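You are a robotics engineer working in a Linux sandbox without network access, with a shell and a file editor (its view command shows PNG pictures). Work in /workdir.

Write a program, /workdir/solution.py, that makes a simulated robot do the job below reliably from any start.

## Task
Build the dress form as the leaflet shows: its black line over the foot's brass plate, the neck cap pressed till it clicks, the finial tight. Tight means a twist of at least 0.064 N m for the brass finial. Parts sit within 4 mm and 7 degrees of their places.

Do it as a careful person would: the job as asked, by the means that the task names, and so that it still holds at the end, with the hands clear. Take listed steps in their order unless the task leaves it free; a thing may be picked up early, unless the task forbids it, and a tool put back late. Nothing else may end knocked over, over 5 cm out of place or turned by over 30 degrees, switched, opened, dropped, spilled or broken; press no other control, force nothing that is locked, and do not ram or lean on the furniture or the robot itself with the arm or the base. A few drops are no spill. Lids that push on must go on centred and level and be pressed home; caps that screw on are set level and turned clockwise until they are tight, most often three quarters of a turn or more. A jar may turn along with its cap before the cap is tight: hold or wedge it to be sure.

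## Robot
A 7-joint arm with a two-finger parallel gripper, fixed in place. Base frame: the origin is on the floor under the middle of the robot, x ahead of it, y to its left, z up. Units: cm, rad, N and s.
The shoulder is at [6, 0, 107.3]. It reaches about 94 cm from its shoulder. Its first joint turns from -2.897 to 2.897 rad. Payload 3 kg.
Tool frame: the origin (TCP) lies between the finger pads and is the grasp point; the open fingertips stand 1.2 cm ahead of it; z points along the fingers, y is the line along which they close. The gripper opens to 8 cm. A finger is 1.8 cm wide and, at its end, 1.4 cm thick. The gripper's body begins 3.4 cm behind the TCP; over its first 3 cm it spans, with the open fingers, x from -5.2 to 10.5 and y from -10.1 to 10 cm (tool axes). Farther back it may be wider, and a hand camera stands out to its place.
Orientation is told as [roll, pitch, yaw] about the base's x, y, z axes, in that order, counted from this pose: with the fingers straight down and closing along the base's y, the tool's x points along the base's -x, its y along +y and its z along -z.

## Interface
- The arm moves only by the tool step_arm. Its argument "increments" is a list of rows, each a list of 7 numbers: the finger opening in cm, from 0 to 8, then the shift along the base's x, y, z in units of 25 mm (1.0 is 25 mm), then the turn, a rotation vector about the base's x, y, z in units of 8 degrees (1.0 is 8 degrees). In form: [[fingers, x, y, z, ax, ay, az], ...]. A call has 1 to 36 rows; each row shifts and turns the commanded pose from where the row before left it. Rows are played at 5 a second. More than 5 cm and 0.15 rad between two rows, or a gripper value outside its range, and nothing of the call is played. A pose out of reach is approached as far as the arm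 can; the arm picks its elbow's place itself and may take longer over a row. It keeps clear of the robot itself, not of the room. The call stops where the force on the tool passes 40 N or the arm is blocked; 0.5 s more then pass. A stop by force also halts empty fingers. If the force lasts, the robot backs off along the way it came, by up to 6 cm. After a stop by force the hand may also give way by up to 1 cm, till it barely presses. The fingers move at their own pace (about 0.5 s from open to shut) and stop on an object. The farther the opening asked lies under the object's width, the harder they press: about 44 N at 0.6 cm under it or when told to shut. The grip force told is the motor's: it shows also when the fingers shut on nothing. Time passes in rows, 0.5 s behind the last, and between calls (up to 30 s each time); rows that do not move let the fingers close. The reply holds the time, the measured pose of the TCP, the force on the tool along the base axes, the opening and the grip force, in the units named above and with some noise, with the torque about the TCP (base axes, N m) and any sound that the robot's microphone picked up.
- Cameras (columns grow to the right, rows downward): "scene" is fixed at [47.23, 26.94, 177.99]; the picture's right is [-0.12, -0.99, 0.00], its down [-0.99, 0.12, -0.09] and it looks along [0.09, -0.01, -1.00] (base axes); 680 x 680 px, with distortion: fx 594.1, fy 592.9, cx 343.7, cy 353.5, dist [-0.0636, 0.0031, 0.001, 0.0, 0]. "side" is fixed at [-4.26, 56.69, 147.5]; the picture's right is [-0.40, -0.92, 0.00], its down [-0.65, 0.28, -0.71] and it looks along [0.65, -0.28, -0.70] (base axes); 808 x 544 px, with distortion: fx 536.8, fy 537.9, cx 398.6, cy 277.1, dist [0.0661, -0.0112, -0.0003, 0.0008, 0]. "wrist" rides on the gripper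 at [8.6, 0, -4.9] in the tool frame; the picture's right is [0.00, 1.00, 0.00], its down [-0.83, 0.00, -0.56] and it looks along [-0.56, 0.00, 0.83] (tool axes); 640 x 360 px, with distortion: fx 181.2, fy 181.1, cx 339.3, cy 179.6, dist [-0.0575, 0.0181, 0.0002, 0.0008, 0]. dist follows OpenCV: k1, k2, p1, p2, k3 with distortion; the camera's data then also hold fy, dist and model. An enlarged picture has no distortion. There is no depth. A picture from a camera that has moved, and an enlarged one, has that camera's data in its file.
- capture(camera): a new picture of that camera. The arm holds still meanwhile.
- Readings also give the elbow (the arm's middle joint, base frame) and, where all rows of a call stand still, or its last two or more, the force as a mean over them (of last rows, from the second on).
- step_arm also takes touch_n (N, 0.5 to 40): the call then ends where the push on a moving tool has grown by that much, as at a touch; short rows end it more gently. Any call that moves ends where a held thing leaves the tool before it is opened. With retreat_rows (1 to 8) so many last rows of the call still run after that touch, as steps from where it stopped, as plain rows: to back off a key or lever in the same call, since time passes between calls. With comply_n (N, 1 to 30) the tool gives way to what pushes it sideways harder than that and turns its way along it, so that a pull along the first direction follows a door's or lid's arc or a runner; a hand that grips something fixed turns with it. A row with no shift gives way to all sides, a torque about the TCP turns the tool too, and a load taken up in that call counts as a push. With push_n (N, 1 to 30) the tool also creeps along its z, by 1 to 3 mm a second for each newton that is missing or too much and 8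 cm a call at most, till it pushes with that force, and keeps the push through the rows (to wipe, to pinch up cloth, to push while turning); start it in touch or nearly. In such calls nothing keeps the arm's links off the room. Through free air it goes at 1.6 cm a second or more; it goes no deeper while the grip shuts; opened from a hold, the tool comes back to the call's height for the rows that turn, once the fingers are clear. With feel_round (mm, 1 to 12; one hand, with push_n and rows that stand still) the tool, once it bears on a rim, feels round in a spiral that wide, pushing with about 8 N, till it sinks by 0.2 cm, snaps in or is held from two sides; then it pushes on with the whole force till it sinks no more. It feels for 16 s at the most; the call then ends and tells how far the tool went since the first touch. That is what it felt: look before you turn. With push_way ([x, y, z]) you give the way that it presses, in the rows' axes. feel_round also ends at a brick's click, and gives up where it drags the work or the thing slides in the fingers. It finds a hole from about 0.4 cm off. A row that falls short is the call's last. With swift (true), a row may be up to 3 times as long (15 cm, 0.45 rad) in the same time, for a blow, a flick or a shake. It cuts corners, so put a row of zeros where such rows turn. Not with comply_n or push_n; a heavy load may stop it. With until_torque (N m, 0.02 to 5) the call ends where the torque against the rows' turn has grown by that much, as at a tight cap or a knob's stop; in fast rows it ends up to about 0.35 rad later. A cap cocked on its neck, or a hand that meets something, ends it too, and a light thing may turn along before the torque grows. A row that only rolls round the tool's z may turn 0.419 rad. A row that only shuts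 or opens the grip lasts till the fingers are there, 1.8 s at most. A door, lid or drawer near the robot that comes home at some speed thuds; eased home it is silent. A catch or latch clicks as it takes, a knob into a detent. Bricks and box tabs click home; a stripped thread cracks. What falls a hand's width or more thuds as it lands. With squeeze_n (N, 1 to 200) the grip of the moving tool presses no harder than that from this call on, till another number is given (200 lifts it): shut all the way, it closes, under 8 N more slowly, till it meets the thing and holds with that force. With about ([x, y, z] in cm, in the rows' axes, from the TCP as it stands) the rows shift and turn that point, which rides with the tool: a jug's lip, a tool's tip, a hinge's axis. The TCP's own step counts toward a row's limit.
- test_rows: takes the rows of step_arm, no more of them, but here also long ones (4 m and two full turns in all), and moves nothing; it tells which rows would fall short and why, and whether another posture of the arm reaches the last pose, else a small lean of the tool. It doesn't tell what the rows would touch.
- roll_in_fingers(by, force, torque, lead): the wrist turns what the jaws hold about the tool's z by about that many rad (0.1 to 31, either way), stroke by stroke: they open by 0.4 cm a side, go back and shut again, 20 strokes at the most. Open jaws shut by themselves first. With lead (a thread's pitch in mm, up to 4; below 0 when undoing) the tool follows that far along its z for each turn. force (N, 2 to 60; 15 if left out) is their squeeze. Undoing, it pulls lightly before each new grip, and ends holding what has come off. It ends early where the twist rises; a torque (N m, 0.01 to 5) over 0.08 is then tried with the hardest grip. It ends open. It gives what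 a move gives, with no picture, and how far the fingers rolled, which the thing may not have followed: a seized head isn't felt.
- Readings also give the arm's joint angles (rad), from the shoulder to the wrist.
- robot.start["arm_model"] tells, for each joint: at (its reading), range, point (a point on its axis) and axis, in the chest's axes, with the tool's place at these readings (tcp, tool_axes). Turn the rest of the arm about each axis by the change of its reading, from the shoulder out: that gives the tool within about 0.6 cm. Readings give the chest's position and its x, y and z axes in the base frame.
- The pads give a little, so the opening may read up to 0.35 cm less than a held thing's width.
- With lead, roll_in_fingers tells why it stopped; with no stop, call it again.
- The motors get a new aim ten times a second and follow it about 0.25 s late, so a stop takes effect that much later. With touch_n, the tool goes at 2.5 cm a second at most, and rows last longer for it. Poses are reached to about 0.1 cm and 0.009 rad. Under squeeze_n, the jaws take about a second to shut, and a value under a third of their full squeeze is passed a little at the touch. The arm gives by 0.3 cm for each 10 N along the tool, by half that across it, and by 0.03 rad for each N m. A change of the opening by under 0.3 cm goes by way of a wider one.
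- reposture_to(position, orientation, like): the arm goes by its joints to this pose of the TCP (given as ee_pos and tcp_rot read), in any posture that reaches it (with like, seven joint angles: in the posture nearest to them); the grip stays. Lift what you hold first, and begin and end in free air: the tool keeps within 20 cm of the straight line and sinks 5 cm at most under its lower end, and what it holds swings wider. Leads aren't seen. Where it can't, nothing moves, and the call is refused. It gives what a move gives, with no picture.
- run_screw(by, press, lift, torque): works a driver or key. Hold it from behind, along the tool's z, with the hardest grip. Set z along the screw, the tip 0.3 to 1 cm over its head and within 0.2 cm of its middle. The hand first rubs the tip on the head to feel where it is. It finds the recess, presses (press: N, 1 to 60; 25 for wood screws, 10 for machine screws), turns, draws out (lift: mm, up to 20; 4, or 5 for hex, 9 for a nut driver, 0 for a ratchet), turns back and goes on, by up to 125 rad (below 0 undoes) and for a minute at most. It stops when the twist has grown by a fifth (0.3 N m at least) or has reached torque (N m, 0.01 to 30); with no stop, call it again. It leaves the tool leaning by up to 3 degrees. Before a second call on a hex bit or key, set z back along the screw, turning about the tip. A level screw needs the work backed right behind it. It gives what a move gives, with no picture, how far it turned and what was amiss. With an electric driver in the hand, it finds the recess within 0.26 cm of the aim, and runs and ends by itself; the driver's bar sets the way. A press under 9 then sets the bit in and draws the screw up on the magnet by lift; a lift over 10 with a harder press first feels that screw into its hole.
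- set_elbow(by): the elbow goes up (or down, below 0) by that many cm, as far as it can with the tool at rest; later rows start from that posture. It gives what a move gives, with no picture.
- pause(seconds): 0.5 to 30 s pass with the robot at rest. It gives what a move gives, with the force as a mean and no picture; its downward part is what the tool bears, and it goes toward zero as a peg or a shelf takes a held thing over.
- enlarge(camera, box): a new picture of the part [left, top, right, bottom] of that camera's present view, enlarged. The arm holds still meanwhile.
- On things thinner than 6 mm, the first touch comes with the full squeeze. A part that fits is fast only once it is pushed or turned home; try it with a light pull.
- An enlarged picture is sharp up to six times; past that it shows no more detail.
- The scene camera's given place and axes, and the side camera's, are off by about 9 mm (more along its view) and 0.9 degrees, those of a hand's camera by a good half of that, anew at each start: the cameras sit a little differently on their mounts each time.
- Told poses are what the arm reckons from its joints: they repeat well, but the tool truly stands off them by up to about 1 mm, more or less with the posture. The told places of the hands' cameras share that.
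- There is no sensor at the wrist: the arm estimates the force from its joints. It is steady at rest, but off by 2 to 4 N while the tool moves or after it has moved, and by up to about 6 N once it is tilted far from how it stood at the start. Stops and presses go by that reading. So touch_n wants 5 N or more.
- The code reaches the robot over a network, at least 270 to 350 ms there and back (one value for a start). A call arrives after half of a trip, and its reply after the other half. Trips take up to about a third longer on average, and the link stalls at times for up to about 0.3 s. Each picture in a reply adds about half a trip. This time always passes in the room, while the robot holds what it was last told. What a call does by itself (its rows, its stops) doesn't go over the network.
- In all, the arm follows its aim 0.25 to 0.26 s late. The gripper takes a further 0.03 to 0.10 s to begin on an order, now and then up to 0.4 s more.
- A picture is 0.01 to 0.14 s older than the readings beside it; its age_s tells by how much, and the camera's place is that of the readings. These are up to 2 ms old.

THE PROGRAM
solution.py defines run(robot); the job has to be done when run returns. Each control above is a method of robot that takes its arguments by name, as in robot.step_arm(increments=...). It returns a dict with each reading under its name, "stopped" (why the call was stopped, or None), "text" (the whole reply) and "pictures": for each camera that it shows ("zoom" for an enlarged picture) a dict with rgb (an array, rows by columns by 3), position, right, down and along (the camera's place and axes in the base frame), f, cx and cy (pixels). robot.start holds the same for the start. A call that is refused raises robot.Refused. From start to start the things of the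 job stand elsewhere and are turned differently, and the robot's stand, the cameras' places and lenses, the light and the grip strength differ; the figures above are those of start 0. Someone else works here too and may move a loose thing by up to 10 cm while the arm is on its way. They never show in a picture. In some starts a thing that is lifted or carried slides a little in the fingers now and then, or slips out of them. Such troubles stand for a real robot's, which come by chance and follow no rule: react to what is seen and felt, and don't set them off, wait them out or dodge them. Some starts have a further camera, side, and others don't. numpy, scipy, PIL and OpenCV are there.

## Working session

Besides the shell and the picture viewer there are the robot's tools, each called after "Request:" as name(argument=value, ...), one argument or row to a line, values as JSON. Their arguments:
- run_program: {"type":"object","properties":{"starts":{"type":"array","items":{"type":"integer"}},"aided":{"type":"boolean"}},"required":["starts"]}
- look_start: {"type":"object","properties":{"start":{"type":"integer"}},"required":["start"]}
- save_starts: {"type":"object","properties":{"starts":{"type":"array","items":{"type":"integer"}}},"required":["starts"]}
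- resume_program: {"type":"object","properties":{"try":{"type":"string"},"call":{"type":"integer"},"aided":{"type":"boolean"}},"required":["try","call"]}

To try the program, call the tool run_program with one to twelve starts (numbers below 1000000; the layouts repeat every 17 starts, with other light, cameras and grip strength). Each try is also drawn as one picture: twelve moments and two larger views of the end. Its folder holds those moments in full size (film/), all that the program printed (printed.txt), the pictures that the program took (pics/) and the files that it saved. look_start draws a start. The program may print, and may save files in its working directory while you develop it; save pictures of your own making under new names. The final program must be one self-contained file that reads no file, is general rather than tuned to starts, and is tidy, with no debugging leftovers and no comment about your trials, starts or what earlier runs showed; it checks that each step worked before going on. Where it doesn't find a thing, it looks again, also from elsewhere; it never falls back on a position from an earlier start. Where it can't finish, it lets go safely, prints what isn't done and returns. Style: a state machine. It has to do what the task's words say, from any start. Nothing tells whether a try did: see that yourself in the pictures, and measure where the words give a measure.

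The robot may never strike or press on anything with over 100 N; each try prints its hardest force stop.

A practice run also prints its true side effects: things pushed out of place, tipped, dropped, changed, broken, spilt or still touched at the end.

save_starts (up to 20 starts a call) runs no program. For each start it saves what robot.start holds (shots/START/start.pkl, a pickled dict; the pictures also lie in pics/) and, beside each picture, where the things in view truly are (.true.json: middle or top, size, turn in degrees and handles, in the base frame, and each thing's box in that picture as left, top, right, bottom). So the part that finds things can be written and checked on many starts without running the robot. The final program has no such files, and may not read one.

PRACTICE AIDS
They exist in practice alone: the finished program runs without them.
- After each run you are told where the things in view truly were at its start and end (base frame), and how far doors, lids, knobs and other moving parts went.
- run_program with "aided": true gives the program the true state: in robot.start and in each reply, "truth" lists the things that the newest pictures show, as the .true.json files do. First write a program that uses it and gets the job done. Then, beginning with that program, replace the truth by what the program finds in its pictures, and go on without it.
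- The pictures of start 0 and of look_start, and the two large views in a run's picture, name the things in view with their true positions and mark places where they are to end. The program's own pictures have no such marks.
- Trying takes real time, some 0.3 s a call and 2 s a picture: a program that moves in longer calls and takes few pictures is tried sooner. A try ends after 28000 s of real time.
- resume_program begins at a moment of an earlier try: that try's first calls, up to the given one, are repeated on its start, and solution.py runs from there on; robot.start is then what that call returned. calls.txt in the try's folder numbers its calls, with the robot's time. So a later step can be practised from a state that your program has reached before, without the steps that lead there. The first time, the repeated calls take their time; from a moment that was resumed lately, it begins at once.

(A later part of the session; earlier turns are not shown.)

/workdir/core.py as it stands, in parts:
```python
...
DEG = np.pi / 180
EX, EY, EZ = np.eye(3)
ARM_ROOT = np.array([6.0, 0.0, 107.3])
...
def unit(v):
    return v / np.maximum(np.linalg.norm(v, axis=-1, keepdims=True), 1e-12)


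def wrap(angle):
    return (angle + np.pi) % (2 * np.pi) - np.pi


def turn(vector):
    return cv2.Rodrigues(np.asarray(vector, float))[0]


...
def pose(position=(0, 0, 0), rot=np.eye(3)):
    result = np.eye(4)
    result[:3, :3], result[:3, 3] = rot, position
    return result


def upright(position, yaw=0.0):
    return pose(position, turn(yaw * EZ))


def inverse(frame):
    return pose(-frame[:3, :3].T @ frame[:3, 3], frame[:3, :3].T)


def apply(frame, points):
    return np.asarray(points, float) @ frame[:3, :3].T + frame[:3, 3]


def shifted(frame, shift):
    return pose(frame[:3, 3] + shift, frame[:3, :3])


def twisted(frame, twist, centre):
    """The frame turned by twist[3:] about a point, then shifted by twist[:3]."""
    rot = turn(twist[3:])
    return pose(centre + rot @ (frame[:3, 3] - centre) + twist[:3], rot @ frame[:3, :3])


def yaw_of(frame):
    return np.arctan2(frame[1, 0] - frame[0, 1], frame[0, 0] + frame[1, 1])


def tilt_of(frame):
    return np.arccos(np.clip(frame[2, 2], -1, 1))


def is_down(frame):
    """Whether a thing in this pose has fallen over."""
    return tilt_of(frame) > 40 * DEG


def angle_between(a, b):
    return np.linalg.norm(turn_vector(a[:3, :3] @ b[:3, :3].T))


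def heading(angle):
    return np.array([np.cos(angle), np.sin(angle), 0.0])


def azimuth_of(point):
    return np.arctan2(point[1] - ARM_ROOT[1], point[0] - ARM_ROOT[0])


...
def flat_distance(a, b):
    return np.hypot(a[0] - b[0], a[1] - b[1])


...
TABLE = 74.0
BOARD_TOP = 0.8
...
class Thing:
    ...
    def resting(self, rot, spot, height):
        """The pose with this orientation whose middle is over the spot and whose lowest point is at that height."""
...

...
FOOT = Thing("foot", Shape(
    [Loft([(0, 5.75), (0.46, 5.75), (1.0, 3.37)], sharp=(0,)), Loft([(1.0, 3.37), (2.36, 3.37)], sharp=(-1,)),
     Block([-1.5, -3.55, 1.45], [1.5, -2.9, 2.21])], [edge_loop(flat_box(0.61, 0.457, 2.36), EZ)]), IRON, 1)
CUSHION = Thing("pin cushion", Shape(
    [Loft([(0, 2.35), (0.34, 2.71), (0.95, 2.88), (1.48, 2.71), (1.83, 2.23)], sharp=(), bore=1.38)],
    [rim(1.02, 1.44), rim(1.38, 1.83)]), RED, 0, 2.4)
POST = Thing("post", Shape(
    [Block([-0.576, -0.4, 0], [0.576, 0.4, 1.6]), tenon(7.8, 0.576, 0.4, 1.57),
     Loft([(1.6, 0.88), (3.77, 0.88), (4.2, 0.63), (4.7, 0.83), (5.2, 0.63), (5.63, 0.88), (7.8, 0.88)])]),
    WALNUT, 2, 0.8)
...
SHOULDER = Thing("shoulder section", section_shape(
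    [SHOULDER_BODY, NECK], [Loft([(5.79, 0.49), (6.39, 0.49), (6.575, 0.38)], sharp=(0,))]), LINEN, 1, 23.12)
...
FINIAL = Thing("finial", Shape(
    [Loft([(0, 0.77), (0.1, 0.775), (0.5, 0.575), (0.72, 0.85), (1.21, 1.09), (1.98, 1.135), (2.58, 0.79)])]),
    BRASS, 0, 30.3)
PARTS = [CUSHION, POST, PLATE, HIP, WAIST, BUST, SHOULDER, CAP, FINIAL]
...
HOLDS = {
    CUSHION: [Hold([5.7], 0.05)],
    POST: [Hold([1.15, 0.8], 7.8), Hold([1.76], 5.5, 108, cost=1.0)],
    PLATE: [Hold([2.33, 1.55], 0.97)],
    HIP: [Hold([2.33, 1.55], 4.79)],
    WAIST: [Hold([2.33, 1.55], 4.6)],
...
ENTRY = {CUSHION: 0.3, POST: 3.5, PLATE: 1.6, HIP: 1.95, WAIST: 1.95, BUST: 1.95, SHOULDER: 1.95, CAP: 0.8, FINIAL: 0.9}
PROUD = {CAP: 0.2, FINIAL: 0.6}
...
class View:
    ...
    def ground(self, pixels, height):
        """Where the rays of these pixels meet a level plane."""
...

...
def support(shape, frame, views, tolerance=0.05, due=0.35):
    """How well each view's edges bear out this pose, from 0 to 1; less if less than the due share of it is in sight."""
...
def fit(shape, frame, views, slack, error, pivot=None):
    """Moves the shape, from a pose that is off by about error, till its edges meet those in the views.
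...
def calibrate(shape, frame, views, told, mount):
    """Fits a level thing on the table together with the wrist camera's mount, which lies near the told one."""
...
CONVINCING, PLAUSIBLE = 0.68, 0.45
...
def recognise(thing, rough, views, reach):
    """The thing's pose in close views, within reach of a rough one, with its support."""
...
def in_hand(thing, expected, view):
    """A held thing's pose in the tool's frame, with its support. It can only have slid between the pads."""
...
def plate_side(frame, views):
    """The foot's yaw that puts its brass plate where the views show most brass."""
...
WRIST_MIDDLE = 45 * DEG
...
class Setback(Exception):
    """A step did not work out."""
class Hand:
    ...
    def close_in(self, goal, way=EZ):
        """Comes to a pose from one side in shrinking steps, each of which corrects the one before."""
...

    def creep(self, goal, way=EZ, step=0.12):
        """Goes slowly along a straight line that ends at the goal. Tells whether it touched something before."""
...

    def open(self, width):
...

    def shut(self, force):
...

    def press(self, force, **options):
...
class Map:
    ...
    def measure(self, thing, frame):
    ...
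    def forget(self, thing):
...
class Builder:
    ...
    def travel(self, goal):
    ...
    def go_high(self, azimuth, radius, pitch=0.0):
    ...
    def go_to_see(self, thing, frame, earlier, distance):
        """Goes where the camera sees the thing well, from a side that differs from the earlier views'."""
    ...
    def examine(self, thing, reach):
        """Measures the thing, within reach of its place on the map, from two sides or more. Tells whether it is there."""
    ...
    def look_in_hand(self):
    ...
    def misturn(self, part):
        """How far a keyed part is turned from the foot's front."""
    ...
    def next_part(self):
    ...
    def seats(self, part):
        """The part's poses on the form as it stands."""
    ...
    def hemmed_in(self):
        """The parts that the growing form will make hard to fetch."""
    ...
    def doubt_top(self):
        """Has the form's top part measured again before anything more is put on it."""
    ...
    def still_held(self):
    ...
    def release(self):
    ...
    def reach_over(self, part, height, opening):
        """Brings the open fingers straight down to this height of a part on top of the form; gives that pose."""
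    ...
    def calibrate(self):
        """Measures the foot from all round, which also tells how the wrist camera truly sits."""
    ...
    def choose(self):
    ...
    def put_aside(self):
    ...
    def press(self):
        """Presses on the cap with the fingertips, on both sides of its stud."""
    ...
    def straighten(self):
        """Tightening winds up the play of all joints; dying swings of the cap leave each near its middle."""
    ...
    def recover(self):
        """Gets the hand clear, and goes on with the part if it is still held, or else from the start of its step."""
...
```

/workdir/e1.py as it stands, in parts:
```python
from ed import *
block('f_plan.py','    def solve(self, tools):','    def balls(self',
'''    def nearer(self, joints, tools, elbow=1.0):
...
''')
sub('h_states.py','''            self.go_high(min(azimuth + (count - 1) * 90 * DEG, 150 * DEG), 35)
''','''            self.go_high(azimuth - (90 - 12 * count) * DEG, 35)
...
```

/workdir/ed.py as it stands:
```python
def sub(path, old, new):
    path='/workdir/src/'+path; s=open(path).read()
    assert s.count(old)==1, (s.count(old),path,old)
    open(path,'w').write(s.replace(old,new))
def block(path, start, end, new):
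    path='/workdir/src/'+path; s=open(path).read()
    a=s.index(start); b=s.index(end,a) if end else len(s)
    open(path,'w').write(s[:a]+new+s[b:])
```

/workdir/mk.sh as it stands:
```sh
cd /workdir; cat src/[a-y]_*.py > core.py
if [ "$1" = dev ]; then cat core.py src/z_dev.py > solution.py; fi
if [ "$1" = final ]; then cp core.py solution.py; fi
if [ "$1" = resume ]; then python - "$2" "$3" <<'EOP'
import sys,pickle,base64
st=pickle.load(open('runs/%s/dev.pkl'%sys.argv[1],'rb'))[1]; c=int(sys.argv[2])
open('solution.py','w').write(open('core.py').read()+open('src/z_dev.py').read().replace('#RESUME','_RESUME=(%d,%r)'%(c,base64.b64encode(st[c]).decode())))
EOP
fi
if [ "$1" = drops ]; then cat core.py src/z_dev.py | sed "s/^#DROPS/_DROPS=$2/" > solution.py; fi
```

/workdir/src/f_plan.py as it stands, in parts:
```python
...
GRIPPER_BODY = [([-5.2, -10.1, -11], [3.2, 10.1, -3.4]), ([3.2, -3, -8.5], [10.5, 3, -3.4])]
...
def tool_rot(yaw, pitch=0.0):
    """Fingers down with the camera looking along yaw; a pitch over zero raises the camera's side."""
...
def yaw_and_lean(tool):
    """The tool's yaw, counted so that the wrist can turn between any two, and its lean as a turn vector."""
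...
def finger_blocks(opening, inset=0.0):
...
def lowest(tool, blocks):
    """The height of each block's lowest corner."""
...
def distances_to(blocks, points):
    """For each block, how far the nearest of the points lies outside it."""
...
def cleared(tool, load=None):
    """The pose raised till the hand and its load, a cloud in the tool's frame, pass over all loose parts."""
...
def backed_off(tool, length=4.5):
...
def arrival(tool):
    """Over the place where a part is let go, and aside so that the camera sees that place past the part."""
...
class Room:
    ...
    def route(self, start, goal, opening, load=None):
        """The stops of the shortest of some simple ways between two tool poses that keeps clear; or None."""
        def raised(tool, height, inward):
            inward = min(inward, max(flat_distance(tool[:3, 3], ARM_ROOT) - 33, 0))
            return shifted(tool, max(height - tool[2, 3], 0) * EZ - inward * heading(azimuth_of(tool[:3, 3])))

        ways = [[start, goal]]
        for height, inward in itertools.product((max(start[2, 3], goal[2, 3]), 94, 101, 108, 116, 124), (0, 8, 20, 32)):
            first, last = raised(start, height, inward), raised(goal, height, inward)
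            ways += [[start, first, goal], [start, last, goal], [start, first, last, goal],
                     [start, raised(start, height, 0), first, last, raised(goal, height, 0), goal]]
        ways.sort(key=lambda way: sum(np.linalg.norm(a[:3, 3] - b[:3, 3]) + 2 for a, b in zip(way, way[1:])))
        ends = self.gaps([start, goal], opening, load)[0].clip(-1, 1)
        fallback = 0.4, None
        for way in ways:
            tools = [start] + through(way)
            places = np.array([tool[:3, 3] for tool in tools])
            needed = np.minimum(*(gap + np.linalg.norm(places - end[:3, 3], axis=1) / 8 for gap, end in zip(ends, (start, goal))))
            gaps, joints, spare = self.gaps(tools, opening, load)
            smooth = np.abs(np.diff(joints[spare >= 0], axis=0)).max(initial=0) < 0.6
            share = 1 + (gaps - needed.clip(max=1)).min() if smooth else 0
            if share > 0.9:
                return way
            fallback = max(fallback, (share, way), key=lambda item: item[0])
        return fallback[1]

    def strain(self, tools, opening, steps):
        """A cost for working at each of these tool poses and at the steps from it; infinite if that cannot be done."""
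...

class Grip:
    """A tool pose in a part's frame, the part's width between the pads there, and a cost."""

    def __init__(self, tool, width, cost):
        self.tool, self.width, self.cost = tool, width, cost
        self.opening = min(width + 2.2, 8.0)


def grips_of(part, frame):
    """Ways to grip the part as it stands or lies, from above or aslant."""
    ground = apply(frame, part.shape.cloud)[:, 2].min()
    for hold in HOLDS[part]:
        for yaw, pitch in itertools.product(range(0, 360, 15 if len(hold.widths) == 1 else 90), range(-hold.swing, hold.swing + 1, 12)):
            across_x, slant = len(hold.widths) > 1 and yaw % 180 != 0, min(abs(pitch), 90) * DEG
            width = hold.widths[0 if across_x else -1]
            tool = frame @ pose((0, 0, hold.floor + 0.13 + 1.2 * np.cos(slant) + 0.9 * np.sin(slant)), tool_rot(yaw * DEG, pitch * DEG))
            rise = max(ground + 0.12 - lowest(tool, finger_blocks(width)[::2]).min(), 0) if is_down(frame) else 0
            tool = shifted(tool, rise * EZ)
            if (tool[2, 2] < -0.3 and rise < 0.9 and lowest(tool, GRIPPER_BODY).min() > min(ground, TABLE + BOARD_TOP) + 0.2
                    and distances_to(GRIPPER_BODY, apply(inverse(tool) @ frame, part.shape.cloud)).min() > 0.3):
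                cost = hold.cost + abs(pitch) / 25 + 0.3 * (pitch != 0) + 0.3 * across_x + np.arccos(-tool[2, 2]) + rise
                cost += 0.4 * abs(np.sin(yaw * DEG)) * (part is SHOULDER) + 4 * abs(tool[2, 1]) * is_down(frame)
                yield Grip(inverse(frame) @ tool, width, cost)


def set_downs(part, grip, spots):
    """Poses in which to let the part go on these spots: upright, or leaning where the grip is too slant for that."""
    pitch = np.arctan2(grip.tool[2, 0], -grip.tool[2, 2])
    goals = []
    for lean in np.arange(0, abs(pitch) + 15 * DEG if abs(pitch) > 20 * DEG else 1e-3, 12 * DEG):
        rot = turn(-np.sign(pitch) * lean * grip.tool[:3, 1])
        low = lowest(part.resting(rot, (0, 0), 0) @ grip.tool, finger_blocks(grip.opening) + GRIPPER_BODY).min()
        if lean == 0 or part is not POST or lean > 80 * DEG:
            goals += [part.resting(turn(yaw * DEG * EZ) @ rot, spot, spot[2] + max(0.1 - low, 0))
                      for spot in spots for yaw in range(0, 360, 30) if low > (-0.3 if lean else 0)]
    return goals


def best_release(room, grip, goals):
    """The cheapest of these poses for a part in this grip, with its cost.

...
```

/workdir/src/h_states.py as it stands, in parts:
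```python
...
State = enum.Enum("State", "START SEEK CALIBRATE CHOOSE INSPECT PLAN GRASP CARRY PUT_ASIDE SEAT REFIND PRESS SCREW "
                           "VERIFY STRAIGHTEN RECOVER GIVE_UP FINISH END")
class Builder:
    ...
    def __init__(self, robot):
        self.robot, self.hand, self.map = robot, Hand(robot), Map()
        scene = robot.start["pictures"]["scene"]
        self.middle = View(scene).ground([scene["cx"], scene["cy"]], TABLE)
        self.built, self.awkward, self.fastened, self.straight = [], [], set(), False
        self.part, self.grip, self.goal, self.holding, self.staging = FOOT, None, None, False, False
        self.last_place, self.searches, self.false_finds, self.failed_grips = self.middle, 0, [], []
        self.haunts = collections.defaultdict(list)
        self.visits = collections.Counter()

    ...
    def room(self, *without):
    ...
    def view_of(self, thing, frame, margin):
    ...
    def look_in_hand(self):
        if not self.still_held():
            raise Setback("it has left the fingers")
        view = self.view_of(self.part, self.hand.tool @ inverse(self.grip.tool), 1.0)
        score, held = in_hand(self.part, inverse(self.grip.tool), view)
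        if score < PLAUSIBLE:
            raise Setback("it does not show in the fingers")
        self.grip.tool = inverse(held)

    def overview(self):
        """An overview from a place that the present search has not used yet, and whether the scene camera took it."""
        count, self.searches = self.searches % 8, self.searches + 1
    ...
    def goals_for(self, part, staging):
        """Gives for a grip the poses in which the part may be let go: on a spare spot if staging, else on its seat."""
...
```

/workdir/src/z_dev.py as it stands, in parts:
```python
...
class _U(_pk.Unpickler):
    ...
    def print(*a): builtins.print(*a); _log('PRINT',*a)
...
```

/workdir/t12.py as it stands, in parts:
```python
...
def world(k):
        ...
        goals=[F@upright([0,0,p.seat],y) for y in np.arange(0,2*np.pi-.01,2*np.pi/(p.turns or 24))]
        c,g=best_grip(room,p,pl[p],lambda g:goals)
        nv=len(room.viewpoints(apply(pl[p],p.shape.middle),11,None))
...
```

```bash
cd /workdir && rm -rf src_bak3 && cp -r src src_bak3 && cat > e2.py <<'EOF'
from ed import *
block('f_plan.py','class Grip:',None,
'''class Grip:
    """A tool pose in a part's frame, the part's width between the pads there, a cost, and the room left round the part.

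    In a pinch the part may turn in ways that are not foreseen.
    """

    def __init__(self, tool, width, cost, room=2.2, pinch=False):
        self.tool, self.width, self.cost, self.pinch = tool, width, cost, pinch
        self.opening = min(width + room, 8.0)

    @property
    def pitch(self):
        return np.arctan2(self.tool[2, 0], -self.tool[2, 2])


def rise_needed(tool, width, ground):
    """How far the tool has to go up for the hand to clear the ground."""
    return max(ground + 0.12 - lowest(tool, finger_blocks(width)[::2]).min(),
               min(ground, TABLE + BOARD_TOP) + 0.25 - lowest(tool, GRIPPER_BODY).min(), 0)


def grips_of(part, frame):
    """Ways to grip the part at its holds as it stands or lies, from above or aslant."""
    cloud, down = apply(frame, part.shape.cloud), is_down(frame)
    for hold in HOLDS[part]:
        for yaw, pitch in itertools.product(range(0, 360, 15 if len(hold.widths) == 1 else 90),
                                            range(-hold.swing, hold.swing + 1, 6 if down else 12)):
            across_x, slant = len(hold.widths) > 1 and yaw % 180 != 0, min(abs(pitch), 90) * DEG
            width = hold.widths[0 if across_x else -1]
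            tool = frame @ pose((0, 0, hold.floor + 0.13 + 1.2 * np.cos(slant) + 0.9 * np.sin(slant)), tool_rot(yaw * DEG, pitch * DEG))
            rise = rise_needed(tool, width, cloud[:, 2].min() - 0.3 * (not down))
            tool = shifted(tool, rise * EZ)
            if tool[2, 2] < -0.3 and rise <= 0.8 * down and distances_to(GRIPPER_BODY, apply(inverse(tool), cloud)).min() > 0.3:
                cost = hold.cost + abs(pitch) / 25 + 0.3 * (pitch != 0) + 0.3 * across_x + np.arccos(-tool[2, 2]) + rise
                cost += 0.4 * abs(np.sin(yaw * DEG)) * (part is SHOULDER) + 4 * abs(tool[2, 1]) * down
                yield Grip(inverse(frame) @ tool, width, cost)
                yield Grip(inverse(frame) @ tool, width, cost + 2, 0.9)


def pinches_of(part, frame):
    """Ways to pinch the part across its whole width, only to move it."""
    cloud = apply(frame, part.shape.cloud)
    for yaw, pitch in itertools.product(range(0, 360, 15), range(-24, 49, 12)):
        tool = pose(cloud.mean(axis=0), tool_rot(yaw * DEG, pitch * DEG))
        low, high = (extreme(apply(inverse(tool), cloud), axis=0) for extreme in (np.min, np.max))
        tool, width = tool @ pose((0, (low[1] + high[1]) / 2, min(low[2] + 3.0, 0))), high[1] - low[1]
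        tool = shifted(tool, rise_needed(tool, width, cloud[:, 2].min()) * EZ)
        x, y, z = apply(inverse(tool), cloud).T
        padded = y[(np.abs(x) < 0.9) & (np.abs(z) < 1.1)]
        firmness = (padded.max(initial=0) - padded.min(initial=0)) / width
        if width < 7 and firmness > 0.85:
            yield Grip(inverse(frame) @ tool, width, abs(pitch) / 25 + 20 * (1 - firmness), 1.0, pinch=True)


def set_downs(part, grip, spots):
    """Poses in which to let the part go on these spots, with their costs.

    Where the grip is too slant to set it upright, it should lean little and fall little, or lie with its top to the robot.
    """
    goals = []
    for lean in np.arange(0, abs(grip.pitch) + 15 * DEG if abs(grip.pitch) > 20 * DEG else 1e-3, 6 * DEG):
        rot = tool_rot(0, grip.pitch - np.sign(grip.pitch) * lean) @ grip.tool[:3, :3].T
        tool, tilt = part.resting(rot, (0, 0), 0) @ grip.tool, tilt_of(rot)
        fall = max(0.1 - lowest(tool, finger_blocks(grip.opening) + GRIPPER_BODY).min(), 0)
        if fall < 4.5 and tool[2, 2] < 0 and (part is not POST or not 3 * DEG < tilt < 80 * DEG):
            for spot, yaw in itertools.product(spots, range(0, 360, 30)):
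                goal = part.resting(turn(yaw * DEG * EZ) @ rot, spot, spot[2] + fall)
                away = 2 + goal[:3, 2] @ heading(azimuth_of(spot))
                goals.append((tilt / (8 * DEG) + 0.7 * fall + away * (tilt > 60 * DEG), goal))
    return goals


def best_release(room, grip, goals, bound=np.inf):
    """The cheapest of these goals for a part in this grip, if it costs less than the bound: the cost and the pose."""
    tools = [goal @ grip.tool for _, goal in goals]
    drawbacks = np.array([cost + 0.1 * abs(yaw_and_lean(tool)[0] - azimuth_of(tool[:3, 3])) for (cost, _), tool in zip(goals, tools)])
    order, best = np.argsort(drawbacks), (np.inf, None)
    for chunk in (order[first:first + 24] for first in range(0, len(goals), 24)):
        if drawbacks[chunk[0]] >= min(best[0], bound):
            break
        costs = drawbacks[chunk] + room.strain([tools[i] for i in chunk], grip.opening,
                                               lambda tool: (backed_off(tool), arrival(tool), cleared(arrival(tool))))
        best = min(best, (costs.min(), goals[chunk[costs.argmin()]][1]), key=lambda item: item[0])
    return best


def best_grip(room, part, frame, goals_for, failed=(), ways=grips_of):
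    """The cheapest grip that takes the part from its pose to one of the goals for that grip: the cost and the grip, if any.

    Tool poses like those that have failed cost more.
    """
    grips, best = list(ways(part, frame)), (np.inf, None)
    for grip in grips:
        grip.cost += 2 * sum(angle_between(frame @ grip.tool, tool) < 0.3 for tool in failed)
    for grip in sorted(grips, key=lambda grip: grip.cost):
        if grip.cost >= best[0]:
            break
        load = apply(inverse(grip.tool), part.shape.cloud)
        cost = grip.cost + room.strain([frame @ grip.tool], grip.opening,
                                       lambda tool: (backed_off(tool), cleared(backed_off(tool)), cleared(tool, load)))[0]
        if cost < best[0]:
            cost += best_release(room, grip, goals_for(grip), best[0] - cost)[0]
            best = min(best, (cost, grip), key=lambda item: item[0])
    return best

''')
sub('f_plan.py','''        """The stops of the shortest of some simple ways between two tool poses that keeps clear; or None."""
''','''        """The stops of the shortest of some simple ways between two tool poses that keeps clear; or None.

        A load is kept over the table if that can be done.
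        """
''')
sub('f_plan.py','''        ways = [[start, goal]]
''','''        def length(way):
            off_table = max(45 - min(flat_distance(tool[:3, 3], ARM_ROOT) for tool in way), 0)
            return sum(np.linalg.norm(a[:3, 3] - b[:3, 3]) + 2 for a, b in zip(way, way[1:])) + 5 * off_table * (load is not None)

        ways = [[start, goal]]
''')
sub('f_plan.py','''        ways.sort(key=lambda way: sum(np.linalg.norm(a[:3, 3] - b[:3, 3]) + 2 for a, b in zip(way, way[1:])))
''','')
sub('f_plan.py','''        for way in ways:
''','''        for way in sorted(ways, key=length):
''')

H='h_states.py'
sub(H,'''        self.last_place, self.searches, self.false_finds, self.failed_grips = self.middle, 0, [], []
''','''        self.last_place, self.searches, self.false_finds, self.failed_grips, self.refound = self.middle, 0, [], [], False
''')
sub(H,'''            raise Setback("it has left the fingers")
        view = self.view_of(self.part, self.hand.tool @ inverse(self.grip.tool), 1.0)
        score, held = in_hand(self.part, inverse(self.grip.tool), view)
        if score < PLAUSIBLE:
            raise Setback("it does not show in the fingers")
        self.grip.tool = inverse(held)
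''','''            raise Setback("it has left the fingers")
        view = self.view_of(self.part, self.hand.tool @ inverse(self.grip.tool), 1.0)
        score, held = in_hand(self.part, inverse(self.grip.tool), view)
        if score > PLAUSIBLE:
            self.grip.tool = inverse(held)
        elif not self.grip.pinch:
            self.grip.pinch, self.staging = self.visits[State.RECOVER, self.part] > 2, self.visits[State.RECOVER, self.part] > 2
            raise Setback("it does not show in the fingers")
''')
EOF
grep -n "does not show in the fingers" -r runs/0[12]*/log.txt | cut -c1-100 | sort | uniq -c | sort -rn | head; grep -c "" runs/021_start167/log.txt
```

```text
542
```

```bash
cd /workdir && python - <<'EOF'
s=open('e2.py').read()
s=s.replace('''            self.grip.pinch, self.staging = self.visits[State.RECOVER, self.part] > 2, self.visits[State.RECOVER, self.part] > 2
            raise Setback("it does not show in the fingers")''','''            self.grip.pinch = self.staging = True
            raise Setback("it does not show rightly in the fingers")''')
s+=r"""
sub(H,'''    def sits(self, part):
        offset = inverse(self.seats(part)[0]) @ self.map[part]
        turned = abs(self.misturn(part) - self.misturn(self.base())) if part.turns else 0
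        return (np.hypot(*offset[:2, 3]) < 0.28 and abs(offset[2, 3]) < PROUD.get(part, 0) + 0.25
                and tilt_of(offset) < 7 * DEG and turned < 10 * DEG)
''','''    def on_form(self, part):
        \"\"\"Whether one of the upper parts is about as high as its seat, which it can only be on the form.\"\"\"
        return part in self.map and part.seat > 5 and -2 < self.map[part][2, 3] - TABLE - part.seat < PROUD.get(part, 0) + 0.4

    def sits(self, part):
        offset = inverse(self.seats(part)[0]) @ self.map[part]
        if part in PROUD and abs(offset[2, 3]) < 0.45:
            return True
        turned = abs(self.misturn(part) - self.misturn(self.base())) if part.turns else 0
        return (np.hypot(*offset[:2, 3]) < 0.3 and abs(offset[2, 3]) < PROUD.get(part, 0) + 0.25
                and tilt_of(offset) < 7 * DEG and turned < 10 * DEG)

    def to_axis(self, frame):
        \"\"\"The level shift that brings a pose onto the foot's axis.\"\"\"
        return (self.map[FOOT] - frame)[:3, 3] * [1, 1, 0]

    def place_foot(self, frame):
        \"\"\"Puts the foot on the map, with all that is built on it.\"\"\"
        move = frame @ inverse(self.map[FOOT])
        self.map.measured.update({part: move @ self.map[part] for part in self.built[1:]})
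        self.map.measure(FOOT, frame)
''')
sub(H,'''        \"\"\"Gives for a grip the poses in which the part may be let go: on a spare spot if staging, else on its seat.\"\"\"
''','''        \"\"\"Gives for a grip the costs and poses in which the part may be let go: on a spare spot if staging, else on its seat.\"\"\"
''')
sub(H,'''        return lambda grip: self.seats(part)
''','''        return lambda grip: [(0, seat) for seat in self.seats(part)]
''')
block(H,'    def reach_over(','    # ---- the states','''    def reach_over(self, part, height, opening, lean=np.zeros(3)):
        \"\"\"Brings the open fingers down along the form to this height of the part on its top; gives that pose.\"\"\"
        frame, widths = self.map[part], HOLDS[part][0].widths
        yaw = azimuth_of(frame[:3, 3]) + WRIST_MIDDLE
        yaw += wrap(2 * (yaw_of(frame) - yaw)) / 2 if len(widths) > 1 else 0
        tool = pose(apply(frame, (0, 0, height)), turn(lean) @ tool_rot(yaw))
        self.grip, self.hand.asked = Grip(inverse(frame) @ tool, widths[-1], 0), opening
        self.travel(backed_off(tool))
        self.hand.close_in(tool, -tool[:3, 2])
        return tool

    def clasp(self):
        self.hand.shut(12 if self.part is CUSHION else 40)
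        give = self.grip.width / 2 if self.grip.pinch else 1.0 if self.part is CUSHION else 0.5
        if not -give < self.hand.opening - self.grip.width < 0.3:
            raise Setback("the fingers did not shut on it rightly")

''')
block(H,'    def calibrate(self):','    def choose(self):','''    def calibrate(self):
        \"\"\"Measures the foot from all round, which also tells how the wrist camera truly sits.

        If a form that stands off the foot's axis has not been moved as a whole, it leans.
        \"\"\"
        hand, before = self.hand, self.map[FOOT]
        self.go_high(azimuth_of(before[:3, 3]), max(flat_distance(before[:3, 3], ARM_ROOT) - 20, 35))
        reach = 11 if self.built else 5
        views = [self.view_of(FOOT, before, reach)]
        score, frame = recognise(FOOT, before, views, reach)
        if self.built and (score < PLAUSIBLE or flat_distance(frame[:3, 3], before[:3, 3]) < 0.5):
            return State.STRAIGHTEN
        if score < PLAUSIBLE:
            self.map.forget(FOOT)
            raise Setback("it is not where it was seen")
        for distance in (24, 11, 11, 22, 11, 11):
            self.place_foot(frame)
            self.go_to_see(FOOT, frame, views[1:], distance)
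            views.append(self.view_of(FOOT, frame, 2))
            frame = upright(frame[:3, 3] * [1, 1, 0] + TABLE * EZ, plate_side(frame, views))
            frame, hand.mount = calibrate(FOOT.shape, frame, views, hand.told_mount, hand.mount)
        if support(FOOT.shape, frame, views).min() < PLAUSIBLE:
            hand.mount = hand.told_mount
            raise Setback("its views do not agree")
        self.place_foot(frame)
        if not self.built:
            self.built, self.searches = [FOOT], 0
            self.awkward = self.hemmed_in()
        return State.CHOOSE

''')
sub(H,'''        if not self.examine(part, 2.5):
            self.map.forget(part)
''','''        if not (self.examine(part, 2.5) or (self.on_form(part) and self.examine(part, 11))):
            self.map.forget(part)
''')
sub(H,'''        self.searches, self.false_finds = 0, []
        if part is not self.next_part() or not self.sits(part):
            return State.PLAN
''','''        self.searches, self.false_finds = 0, []
        if self.on_form(part) and np.linalg.norm(self.to_axis(self.map[part])) > 0.25 + 0.008 * part.seat:
            return State.CALIBRATE
        if part is not self.next_part() or not self.sits(part):
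            self.fastened.discard(part)
            return State.PLAN
''')
block(H,'        best, self.grip = np.inf, None\n','        if self.grip is not None:','''        best, self.grip = np.inf, None
        choices = (False, grips_of, 0), (True, grips_of, 6 if part is POST else 2), (True, pinches_of, 30)
        for staging, ways, detour in choices[self.staging:]:
            if best > detour + 2:
                cost, grip = best_grip(room, part, frame, self.goals_for(part, staging), self.failed_grips, ways)
                if cost + detour < best:
                    best, self.grip, self.staging = cost + detour, grip, staging
''')
sub(H,'''        \"\"\"Chooses a grip that takes the part to its seat, or else to a spot where it can be gripped anew.\"\"\"
''','''        \"\"\"Chooses a grip that takes the part to its seat, or else to a spot where it can be gripped anew.

        If there is none, the part's nearest neighbour is put aside first.
        \"\"\"
''')
sub(H,'''            raise Setback("the fingers met something")
''','''            if lowest(hand.tool, finger_blocks(grip.opening)).min() > TABLE + BOARD_TOP + 0.2:
                raise Setback("the fingers met something")
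            hand.move([shifted(hand.tool, 0.15 * EZ)])
            grip.tool = inverse(frame) @ hand.tool
''')
block(H,'    def put_aside(self):','    def press(self):','''    def put_aside(self):
        self.look_in_hand()
        tool, hangs = self.goal @ self.grip.tool, apply(self.goal, self.part.shape.cloud)[:, 2].min() > TABLE + BOARD_TOP + 0.05
        self.hand.move([shifted(tool, 4 * EZ), shifted(tool, (3 if self.grip.pinch else 1) * EZ)], 1.5)
        self.hand.creep(tool if hangs else shifted(tool, -1.2 * EZ))
        self.release()
        self.awkward = [part for part in self.awkward if part is not self.part]
        return State.CHOOSE

    def seat(self):
        \"\"\"Lowers the part onto the form; aslant towards the foot's axis, so that the play of the joints does not add up.\"\"\"
        hand, part, base = self.hand, self.part, self.base()
        self.look_in_hand()
        view = self.view_of(base, self.map[base], 1.0)
        frame = fit(base.shape, self.map[base], [view], [0.15, 0.15, 0.1, 0.003, 0.003, 0.02], 0.2)
        if support(base.shape, frame, [view])[0] > PLAUSIBLE:
            self.map.measured[base] = shifted(frame, (self.map[base] - frame)[2, 3] * EZ)
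        elif not self.refound:
            return State.REFIND
        self.goal, self.refound = min(self.seats(part), key=lambda seat: angle_between(seat, self.goal)), False
        way = EZ if part in PROUD else unit(EZ - self.to_axis(self.goal).clip(-0.2, 0.2) / ENTRY[part])
        entry = shifted(self.goal @ self.grip.tool, ENTRY[part] * EZ)
        resting, hover = shifted(entry, (PROUD.get(part, 0) - ENTRY[part]) * way), shifted(entry, 0.35 * way)
        hand.move([shifted(hover, 2.5 * EZ)])
        hand.close_in(hover)
        hand.clicked = False
        felt = hand.creep(shifted(resting, -0.5 * way), way)
        for options in ({}, {"feel_round": 4}):
            if hand.tool[2, 3] > resting[2, 3] + 0.17 and self.still_held():
                hand.press(10, **options)
        if hand.tool[2, 3] > resting[2, 3] + 0.17 or not felt or not self.still_held():
            if self.still_held() and self.visits[State.SEAT, part] % 3 == 0:
                self.staging = True
                self.doubt_top()
            raise Setback("it did not go onto its seat")
        aside = self.to_axis(hand.tool @ inverse(self.grip.tool))
        if np.linalg.norm(aside) > 0.2 and self.on_form(base):
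            hand.move([shifted(hand.tool, aside)])
        self.release()
        return State.INSPECT

    def refind(self):
        \"\"\"The form's top does not show where it was measured. Unless it does from elsewhere, the held part is put aside.\"\"\"
        base, before = self.base(), self.map[self.base()]
        self.refound = self.examine(base, 2.5) and np.linalg.norm((self.map[base] - before)[:3, 3]) < 0.4
        if base is FOOT:
            self.map.measured[FOOT] = before
        if not self.refound:
            self.built, self.staging = self.built[:self.built.index(base)], True
        return State.CARRY

''')
block(H,'    def straighten(self):','    def recover(self):','''    def straighten(self):
        \"\"\"Leads the form upright by its top. Tightening winds up the play of all joints; dying swings leave each near its middle.\"\"\"
        root = apply(self.map[FOOT], (0, 0, CUSHION.seat))
        lean = np.cross(EZ, unit(self.map[self.part][:3, 3] - root))
        homes = {part: upright(root + np.linalg.norm(self.map[part][:3, 3] - root) * EZ, yaw_of(self.map[part]))
                 for part in PARTS if self.on_form(part)}
        self.map.measured.update({part: twisted(home, np.r_[0, 0, 0, lean], root) for part, home in homes.items()})
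        top = [part for part in homes if part is not FINIAL][-1]
        self.reach_over(top, HOLDS[top][0].floor + 1.5, HOLDS[top][0].widths[-1] + 2.2, lean)
        self.clasp()
        for swing in np.array([13, -10, 7, -4.5, 2, 0]) * DEG - self.misturn(SHOULDER) if FINIAL in self.fastened else [0]:
            self.hand.move([homes[top] @ upright((0, 0, 0), swing) @ self.grip.tool], 0.5)
        self.release()
        self.map.measured.update(homes)
        self.built = [part for part in self.built if part is not self.part]
        return State.INSPECT

''')
"""
open('e2.py','w').write(s)
EOF
python e2.py && sh mk.sh dev && sed -i 's/lambda g:goals/lambda g:[(0,x) for x in goals]/' t12.py && (time python t12.py)
```

```text
0 pin :1.2/0(131) post:0.1/0(159) oval:0.1/0(152) hip :0.4/0(116) wais:0.1/0(158) bust:1.1/-12(126) shou:2.1/-24(46) neck:0.0/0(141) fini:2.6/36(17) 5
1 pin :0.0/0(144) post:0.1/0(151) oval:0.3/0(155) hip :NONE(39) wais:0.1/0(115) bust:1.0/-12(53) shou:1.0/-12(46) neck:0.1/0(138) fini:1.8/24(50) 7
2 pin :0.0/0(128) post:0.0/0(162) oval:0.0/0(121) hip :0.9/12(110) wais:1.7/24(85) bust:1.7/24(34) shou:0.0/0(142) neck:2.8/36(51) fini:2.2/24(45) 5
3 pin :1.7/0(120) post:0.1/0(158) oval:0.3/0(152) hip :0.1/0(100) wais:0.1/0(156) bust:0.1/0(143) shou:0.2/0(111) neck:NONE(21) fini:0.0/0(100) 3
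4 pin :1.6/-12(138) post:0.1/0(154) oval:0.6/0(139) hip :0.4/0(154) wais:0.1/0(160) bust:0.1/0(144) shou:2.7/36(33) neck:2.2/-24(39) fini:0.0/0(58) 5
5 pin :0.0/0(139) post:0.1/0(165) oval:0.8/0(133) hip :1.0/12(104) wais:0.3/0(141) bust:0.1/0(159) shou:0.1/0(131) neck:0.0/0(95) fini:0.0/0(119) 4
6 pin :1.2/0(139) post:0.0/0(163) oval:0.0/0(155) hip :0.2/0(160) wais:0.0/0(147) bust:0.0/0(147) shou:1.5/12(48) neck:2.9/36(22) fini:4.1/36(22) 6
7 pin :0.0/0(132) post:0.1/0(166) oval:0.1/0(145) hip :0.1/0(115) wais:0.1/0(136) bust:0.1/0(112) shou:0.1/0(160) neck:0.0/0(111) fini:0.0/0(136) 3
8 pin :1.2/0(135) post:0.1/0(155) oval:0.3/0(155) hip :2.4/-36(42) wais:0.1/0(110) bust:0.1/0(151) shou:0.4/0(116) neck:NONE(64) fini:0.7/0(88) 6
9 pin :1.2/0(136) post:0.0/0(163) oval:0.0/0(163) hip :1.4/-12(54) wais:0.2/0(142) bust:1.0/12(128) shou:0.1/0(143) neck:1.4/12(141) fini:1.8/24(22) 5
10 pin :1.6/-12(140) post:0.1/0(165) oval:0.3/0(79) hip :0.1/0(113) wais:0.1/0(157) bust:0.1/0(143) shou:1.6/12(42) neck:1.4/-12(93) fini:1.7/24(84) 6
11 pin :1.2/0(137) post:0.1/0(166) oval:0.1/0(159) hip :0.1/0(146) wais:1.1/-12(123) bust:0.3/0(124) shou:0.1/0(145) neck:1.8/0(108) fini:0.0/0(134) 5
12 pin :0.2/0(140) post:0.1/0(163) oval:0.7/0(125) hip :1.8/24(44) wais:0.1/0(157) bust:1.1/12(130) shou:0.1/0(109) neck:0.0/0(115) fini:0.0/0(109) 4
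13 pin :1.5/24(100) post:0.1/0(160) oval:0.3/0(146) hip :0.2/0(160) wais:0.1/0(157) bust:1.0/0(103) shou:0.4/0(84) neck:1.7/-12(142) fini:3.6/36(5) 6
14 pin :1.2/0(143) post:0.1/0(156) oval:0.1/0(145) hip :0.2/0(162) wais:1.4/-12(42) bust:1.5/12(108) shou:0.1/0(125) neck:1.8/0(53) fini:0.0/0(131) 5
15 pin :0.0/0(136) post:0.0/0(163) oval:0.0/0(154) hip :0.1/0(110) wais:0.0/0(152) bust:0.0/0(136) shou:0.0/0(140) neck:5.3/36(30) fini:0.0/0(69) 7
16 pin :1.2/0(140) post:0.1/0(166) oval:0.1/0(155) hip :0.4/0(112) wais:0.4/0(160) bust:0.8/0(99) shou:0.2/0(120) neck:1.8/0(51) fini:4.3/-66(133) 5
real	1m27.635s
user	1m27.402s
sys	0m0.348s
```

```bash
cd /workdir && mkdir -p /tmp/old && cat src_bak3/[a-y]_*.py > /tmp/old/core.py && cp data.py worlds.pkl /tmp/old/ && sed 's/lambda g:\[(0,x) for x in goals\]/lambda g:goals/' t12.py > /tmp/old/t12.py && cd /tmp/old && ln -sf /workdir/shots shots && head -5 data.py && python t12.py | cut -c1-200; cd /workdir; python -c "
from t12 import *
print(tilt_of(world(16)[FINIAL])/DEG)"
```

```text
import pickle,glob,json,os,numpy as np
from core import *
TH=dict(foot=FOOT,cushion=CUSHION,post=POST,plate=PLATE,hip=HIP,waist=WAIST,bust=BUST,shoulder=SHOULDER,cap=CAP,finial=FINIAL)
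NAMES={'dress form foot':'foot','pin cushion':'cushion','turned post':'post','oval plate':'plate','hip section':'hip','waist section':'waist','bust section':'bust','shoulder section':'shoulder','neck cap':'cap','brass finial':'finial','dress form leaflet':'leaflet'}
RUNS={int(p.split('start')[1]):p for p in glob.glob('/workdir/runs/01[01]_start*')}
0 pin :1.2/0(131) post:0.1/0(159) oval:0.1/0(152) hip :0.4/0(116) wais:0.1/0(158) bust:1.1/-12(126) shou:2.1/-24(46) neck:0.0/0(141) fini:2.6/36(17) 7
1 pin :0.0/0(144) post:0.1/0(151) oval:0.3/0(155) hip :NONE(39) wais:0.1/0(115) bust:1.0/-12(53) shou:1.0/-12(46) neck:0.1/0(138) fini:1.8/24(50) 7
2 pin :0.0/0(128) post:0.0/0(162) oval:0.0/0(121) hip :0.9/12(110) wais:1.7/24(85) bust:1.7/24(34) shou:0.0/0(142) neck:2.8/36(51) fini:2.2/24(45) 6
3 pin :1.7/0(120) post:0.1/0(158) oval:0.3/0(152) hip :0.1/0(100) wais:0.1/0(156) bust:0.1/0(143) shou:0.2/0(111) neck:NONE(21) fini:0.0/0(100) 5
4 pin :1.6/-12(138) post:0.1/0(154) oval:0.6/0(139) hip :0.4/0(154) wais:0.1/0(160) bust:0.1/0(144) shou:2.7/36(33) neck:2.2/-24(39) fini:0.0/0(58) 6
5 pin :0.0/0(139) post:0.1/0(165) oval:0.8/0(133) hip :1.0/12(104) wais:0.3/0(141) bust:0.1/0(159) shou:0.1/0(131) neck:0.0/0(95) fini:0.0/0(119) 7
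6 pin :1.2/0(139) post:0.0/0(163) oval:0.0/0(155) hip :0.2/0(160) wais:0.0/0(147) bust:0.0/0(147) shou:1.5/12(48) neck:2.9/36(22) fini:4.1/36(22) 6
7 pin :0.0/0(132) post:0.1/0(166) oval:0.1/0(145) hip :0.1/0(115) wais:0.1/0(136) bust:0.1/0(112) shou:0.1/0(160) neck:0.0/0(111) fini:0.0/0(136) 7
8 pin :1.2/0(135) post:0.1/0(155) oval:0.3/0(155) hip :2.4/-36(42) wais:0.1/0(110) bust:0.1/0(151) shou:0.4/0(116) neck:NONE(64) fini:0.7/0(88) 5
9 pin :1.2/0(136) post:0.0/0(163) oval:0.0/0(163) hip :1.4/-12(54) wais:0.2/0(142) bust:1.0/12(128) shou:0.1/0(143) neck:1.4/12(141) fini:1.8/24(22) 5
10 pin :1.6/-12(140) post:0.1/0(165) oval:0.3/0(79) hip :0.1/0(113) wais:0.1/0(157) bust:0.1/0(143) shou:1.6/12(42) neck:1.4/-12(93) fini:1.7/24(84) 8
11 pin :1.2/0(137) post:0.1/0(166) oval:0.1/0(159) hip :0.1/0(146) wais:1.1/-12(123) bust:0.3/0(124) shou:0.1/0(145) neck:1.8/0(108) fini:0.0/0(134) 7
12 pin :0.2/0(140) post:0.1/0(163) oval:0.7/0(125) hip :1.8/24(44) wais:0.1/0(157) bust:1.1/12(130) shou:0.1/0(109) neck:0.0/0(115) fini:0.0/0(109) 7
13 pin :1.5/24(100) post:0.1/0(160) oval:0.3/0(146) hip :0.2/0(160) wais:0.1/0(157) bust:1.0/0(103) shou:0.4/0(84) neck:1.7/-12(142) fini:3.6/36(5) 7
14 pin :1.2/0(143) post:0.1/0(156) oval:0.1/0(145) hip :0.2/0(162) wais:1.4/-12(42) bust:1.5/12(108) shou:0.1/0(125) neck:1.8/0(53) fini:0.0/0(131) 8
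15 pin :0.0/0(136) post:0.0/0(163) oval:0.0/0(154) hip :0.1/0(110) wais:0.0/0(152) bust:0.0/0(136) shou:0.0/0(140) neck:5.3/36(30) fini:0.0/0(69) 6
16 pin :1.2/0(140) post:0.1/0(166) oval:0.1/0(155) hip :0.4/0(112) wais:0.4/0(160) bust:0.8/0(99) shou:0.2/0(120) neck:1.8/0(51) fini:4.4/-72(133) 6
88.59409171634537
```

```bash
cd /workdir && (time python t16.py 1 3) 2>&1 | cut -c1-250
```

```text
pin cushion []; post [88, 89, 89, 89, 90, 90, 91]; oval plate [139]; hip section [95, 103, 135, 145, 176]; waist section [89, 93, 95, 96, 139, 140]; bust section [67, 86, 106, 135, 139]; shoulder section [103, 106]; neck cap [101, 147]; finial [78, 1
post 88 [0.8 0.6 0. ] g90/l84>90 g78/l0>0 seat0(1s) | g90/l84>90 g78/l0>0 seat0(1s) | N [oval]g0/l0>0 N FAIL(r60)(1s)
post 89 [-0.  1.  0.] g72/l0>0 seat0(1s) | g84/l0>0 seat0(2s) | N FAIL(r62)(1s)
post 89 [1.  0.1 0. ] g90/l84>90 g72/l0>0 seat0(1s) | g84/l0>0 seat0(0s) | g84/l0>0 seat0(1s)
post 89 [-0.8  0.6  0. ] g66/l1>0 seat0(0s) | N [wais]g0/l0>0 N FAIL(r58)(0s) | N FAIL(r63)(0s)
post 90 [ 0.5  0.9 -0. ] N FAIL(r52)(0s) | g72/l84>90 g84/l84>90 g78/l84>90 g78/l84>90 g78/l84>90 g78/l84>90 (8s) | g72/l0>0 seat0(1s)
post 90 [-0.4  0.9 -0. ] N [wais]g0/l0>0 N FAIL(r71)(1s) | N [shou]g0/l0>0 N FAIL(r48)(1s) | g84/l0>0 seat0(1s)
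post 91 [-1.   0.3 -0. ] N [wais]g0/l0>0 N FAIL(r71)(1s) | g-48/l0>0 seat0(1s) | g78/l0>0 seat0(1s)
oval  139 [-0.   0.6 -0.8] N [fini]g0/l0>0 N FAIL(r54)(1s) | g-145/l99>179 g-144/l96>179 g-132/l84>180 g-132/l84>150 g-126/l78>0 seat0(25s) | N [shou]g0/l0>0 g165/l99>179 g-133/l90>179 g157/l90>179 g-132/l90>180 (16s)
hip s 95 [ 0.1  1.  -0.1] seat84(1s) | N [bust]g0/l0>0 N [bust]g0/l0>0 N [bust]g0/l0>0 (2s) | seat-48(2s)
hip s 103 [ 0.  -1.  -0.2] g78/l6>0 seat0(2s) | seat84(1s) | N [neck]g12/l0>0 N FAIL(r70)(10s)
hip s 135 [ 0.  -0.7 -0.7] N [neck]g24/l0>0 N FAIL(r67)(3s) | N [bust]g0/l0>0 N FAIL(r57)(0s) | N [bust]g0/l0>0 N FAIL(r57)(0s)
hip s 145 [-0.6 -0.  -0.8] g122/l48>0 seat0(3s) | g122/l48>0 seat0(2s) | N [bust]g0/l0>0 N FAIL(r85)(1s)
hip s 176 [ 0.1 -0.  -1. ] g-129/l84>111 g87/l24>0 seat0(6s) | g-135/l78>109 g-66/l18>0 seat0(3s) | g153/l84>109 g85/l24>0 seat0(5s)
waist 89 [-0.  1.  0.] seat-54(0s) | seat-48(0s) | g55/l89>91 g66/l0>0 seat0(2s)
waist 93 [ 1.   0.2 -0.1] g66/l0>0 seat0(0s) | g72/l0>0 seat0(1s) | seat-66(1s)
waist 95 [-1.   0.2 -0.1] g-60/l12>0 seat0(1s) | g72/l0>0 seat0(1s) | g-48/l28>0 seat0(1s)
waist 96 [ 0.1 -1.  -0.1] g175/l94>96 seat-72(2s) | g84/l6>0 seat0(2s) | seat84(1s)
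waist 139 [-0.6  0.1 -0.8] g-153/l119>141 g117/l48>0 seat0(5s) | g127/l54>0 seat0(3s) | g-95/l56>96 seat-78(5s)
waist 140 [ 0.6  0.1 -0.8] g-107/l67>96 g78/l0>0 seat0(3s) | g132/l56>96 seat84(3s) | g117/l48>0 seat0(3s)
bust  67 [0.1 0.9 0.4] seat-12(0s) | seat-18(0s) | seat42(0s)
bust  86 [ 0.1 -1.   0.1] g66/l0>0 seat0(1s) | g31/l86>83 seat-54(1s) | seat60(0s)
bust  106 [ 0.   1.  -0.3] g167/l98>68 seat-24(1s) | seat-78(1s) | g-66/l24>0 seat0(1s)
bust  135 [ 0.  -0.7 -0.7] g152/l90>80 g-36/l0>0 seat0(2s) | g143/l86>80 seat-54(3s) | g148/l86>80 seat-42(2s)
bust  139 [-0.   0.6 -0.8] g167/l104>111 seat84(1s) | g169/l99>80 g-36/l0>0 seat0(1s) | g156/l95>80 seat-24(1s)
shoul 103 [ 0.  -1.  -0.2] N FAIL(r83)(0s) | seat84(2s) | N FAIL(r60)(1s)
shoul 106 [ 0.   1.  -0.3] N [neck]g36/l0>0 N FAIL(r60)(3s) | seat-78(1s) | N [neck]g-24/l0>0 N FAIL(r66)(3s)
neck  101 [ 1.   0.  -0.2] N [fini]g0/l0>0 N FAIL(r62)(4s) | N [fini]g24/l0>0 N FAIL(r57)(5s) | seat-72(2s)
neck  147 [ 0.5  0.  -0.8] g-104/l56>0 seat0(4s) | g-120/l102>103 seat78(8s) | g150/l114>103 seat84(9s)
finia 78 [1.  0.  0.2] N FAIL(r79)(2s) | g61/l53>76 seat-54(4s) | N FAIL(r50)(2s)
finia 180 [-0.  0. -1.] g-144/l126>78 seat-54(35s) | g-138/l114>78 seat60(25s) | g-132/l102>78 seat-54(9s)

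real	4m39.557s
user	4m39.324s
sys	0m0.036s
```

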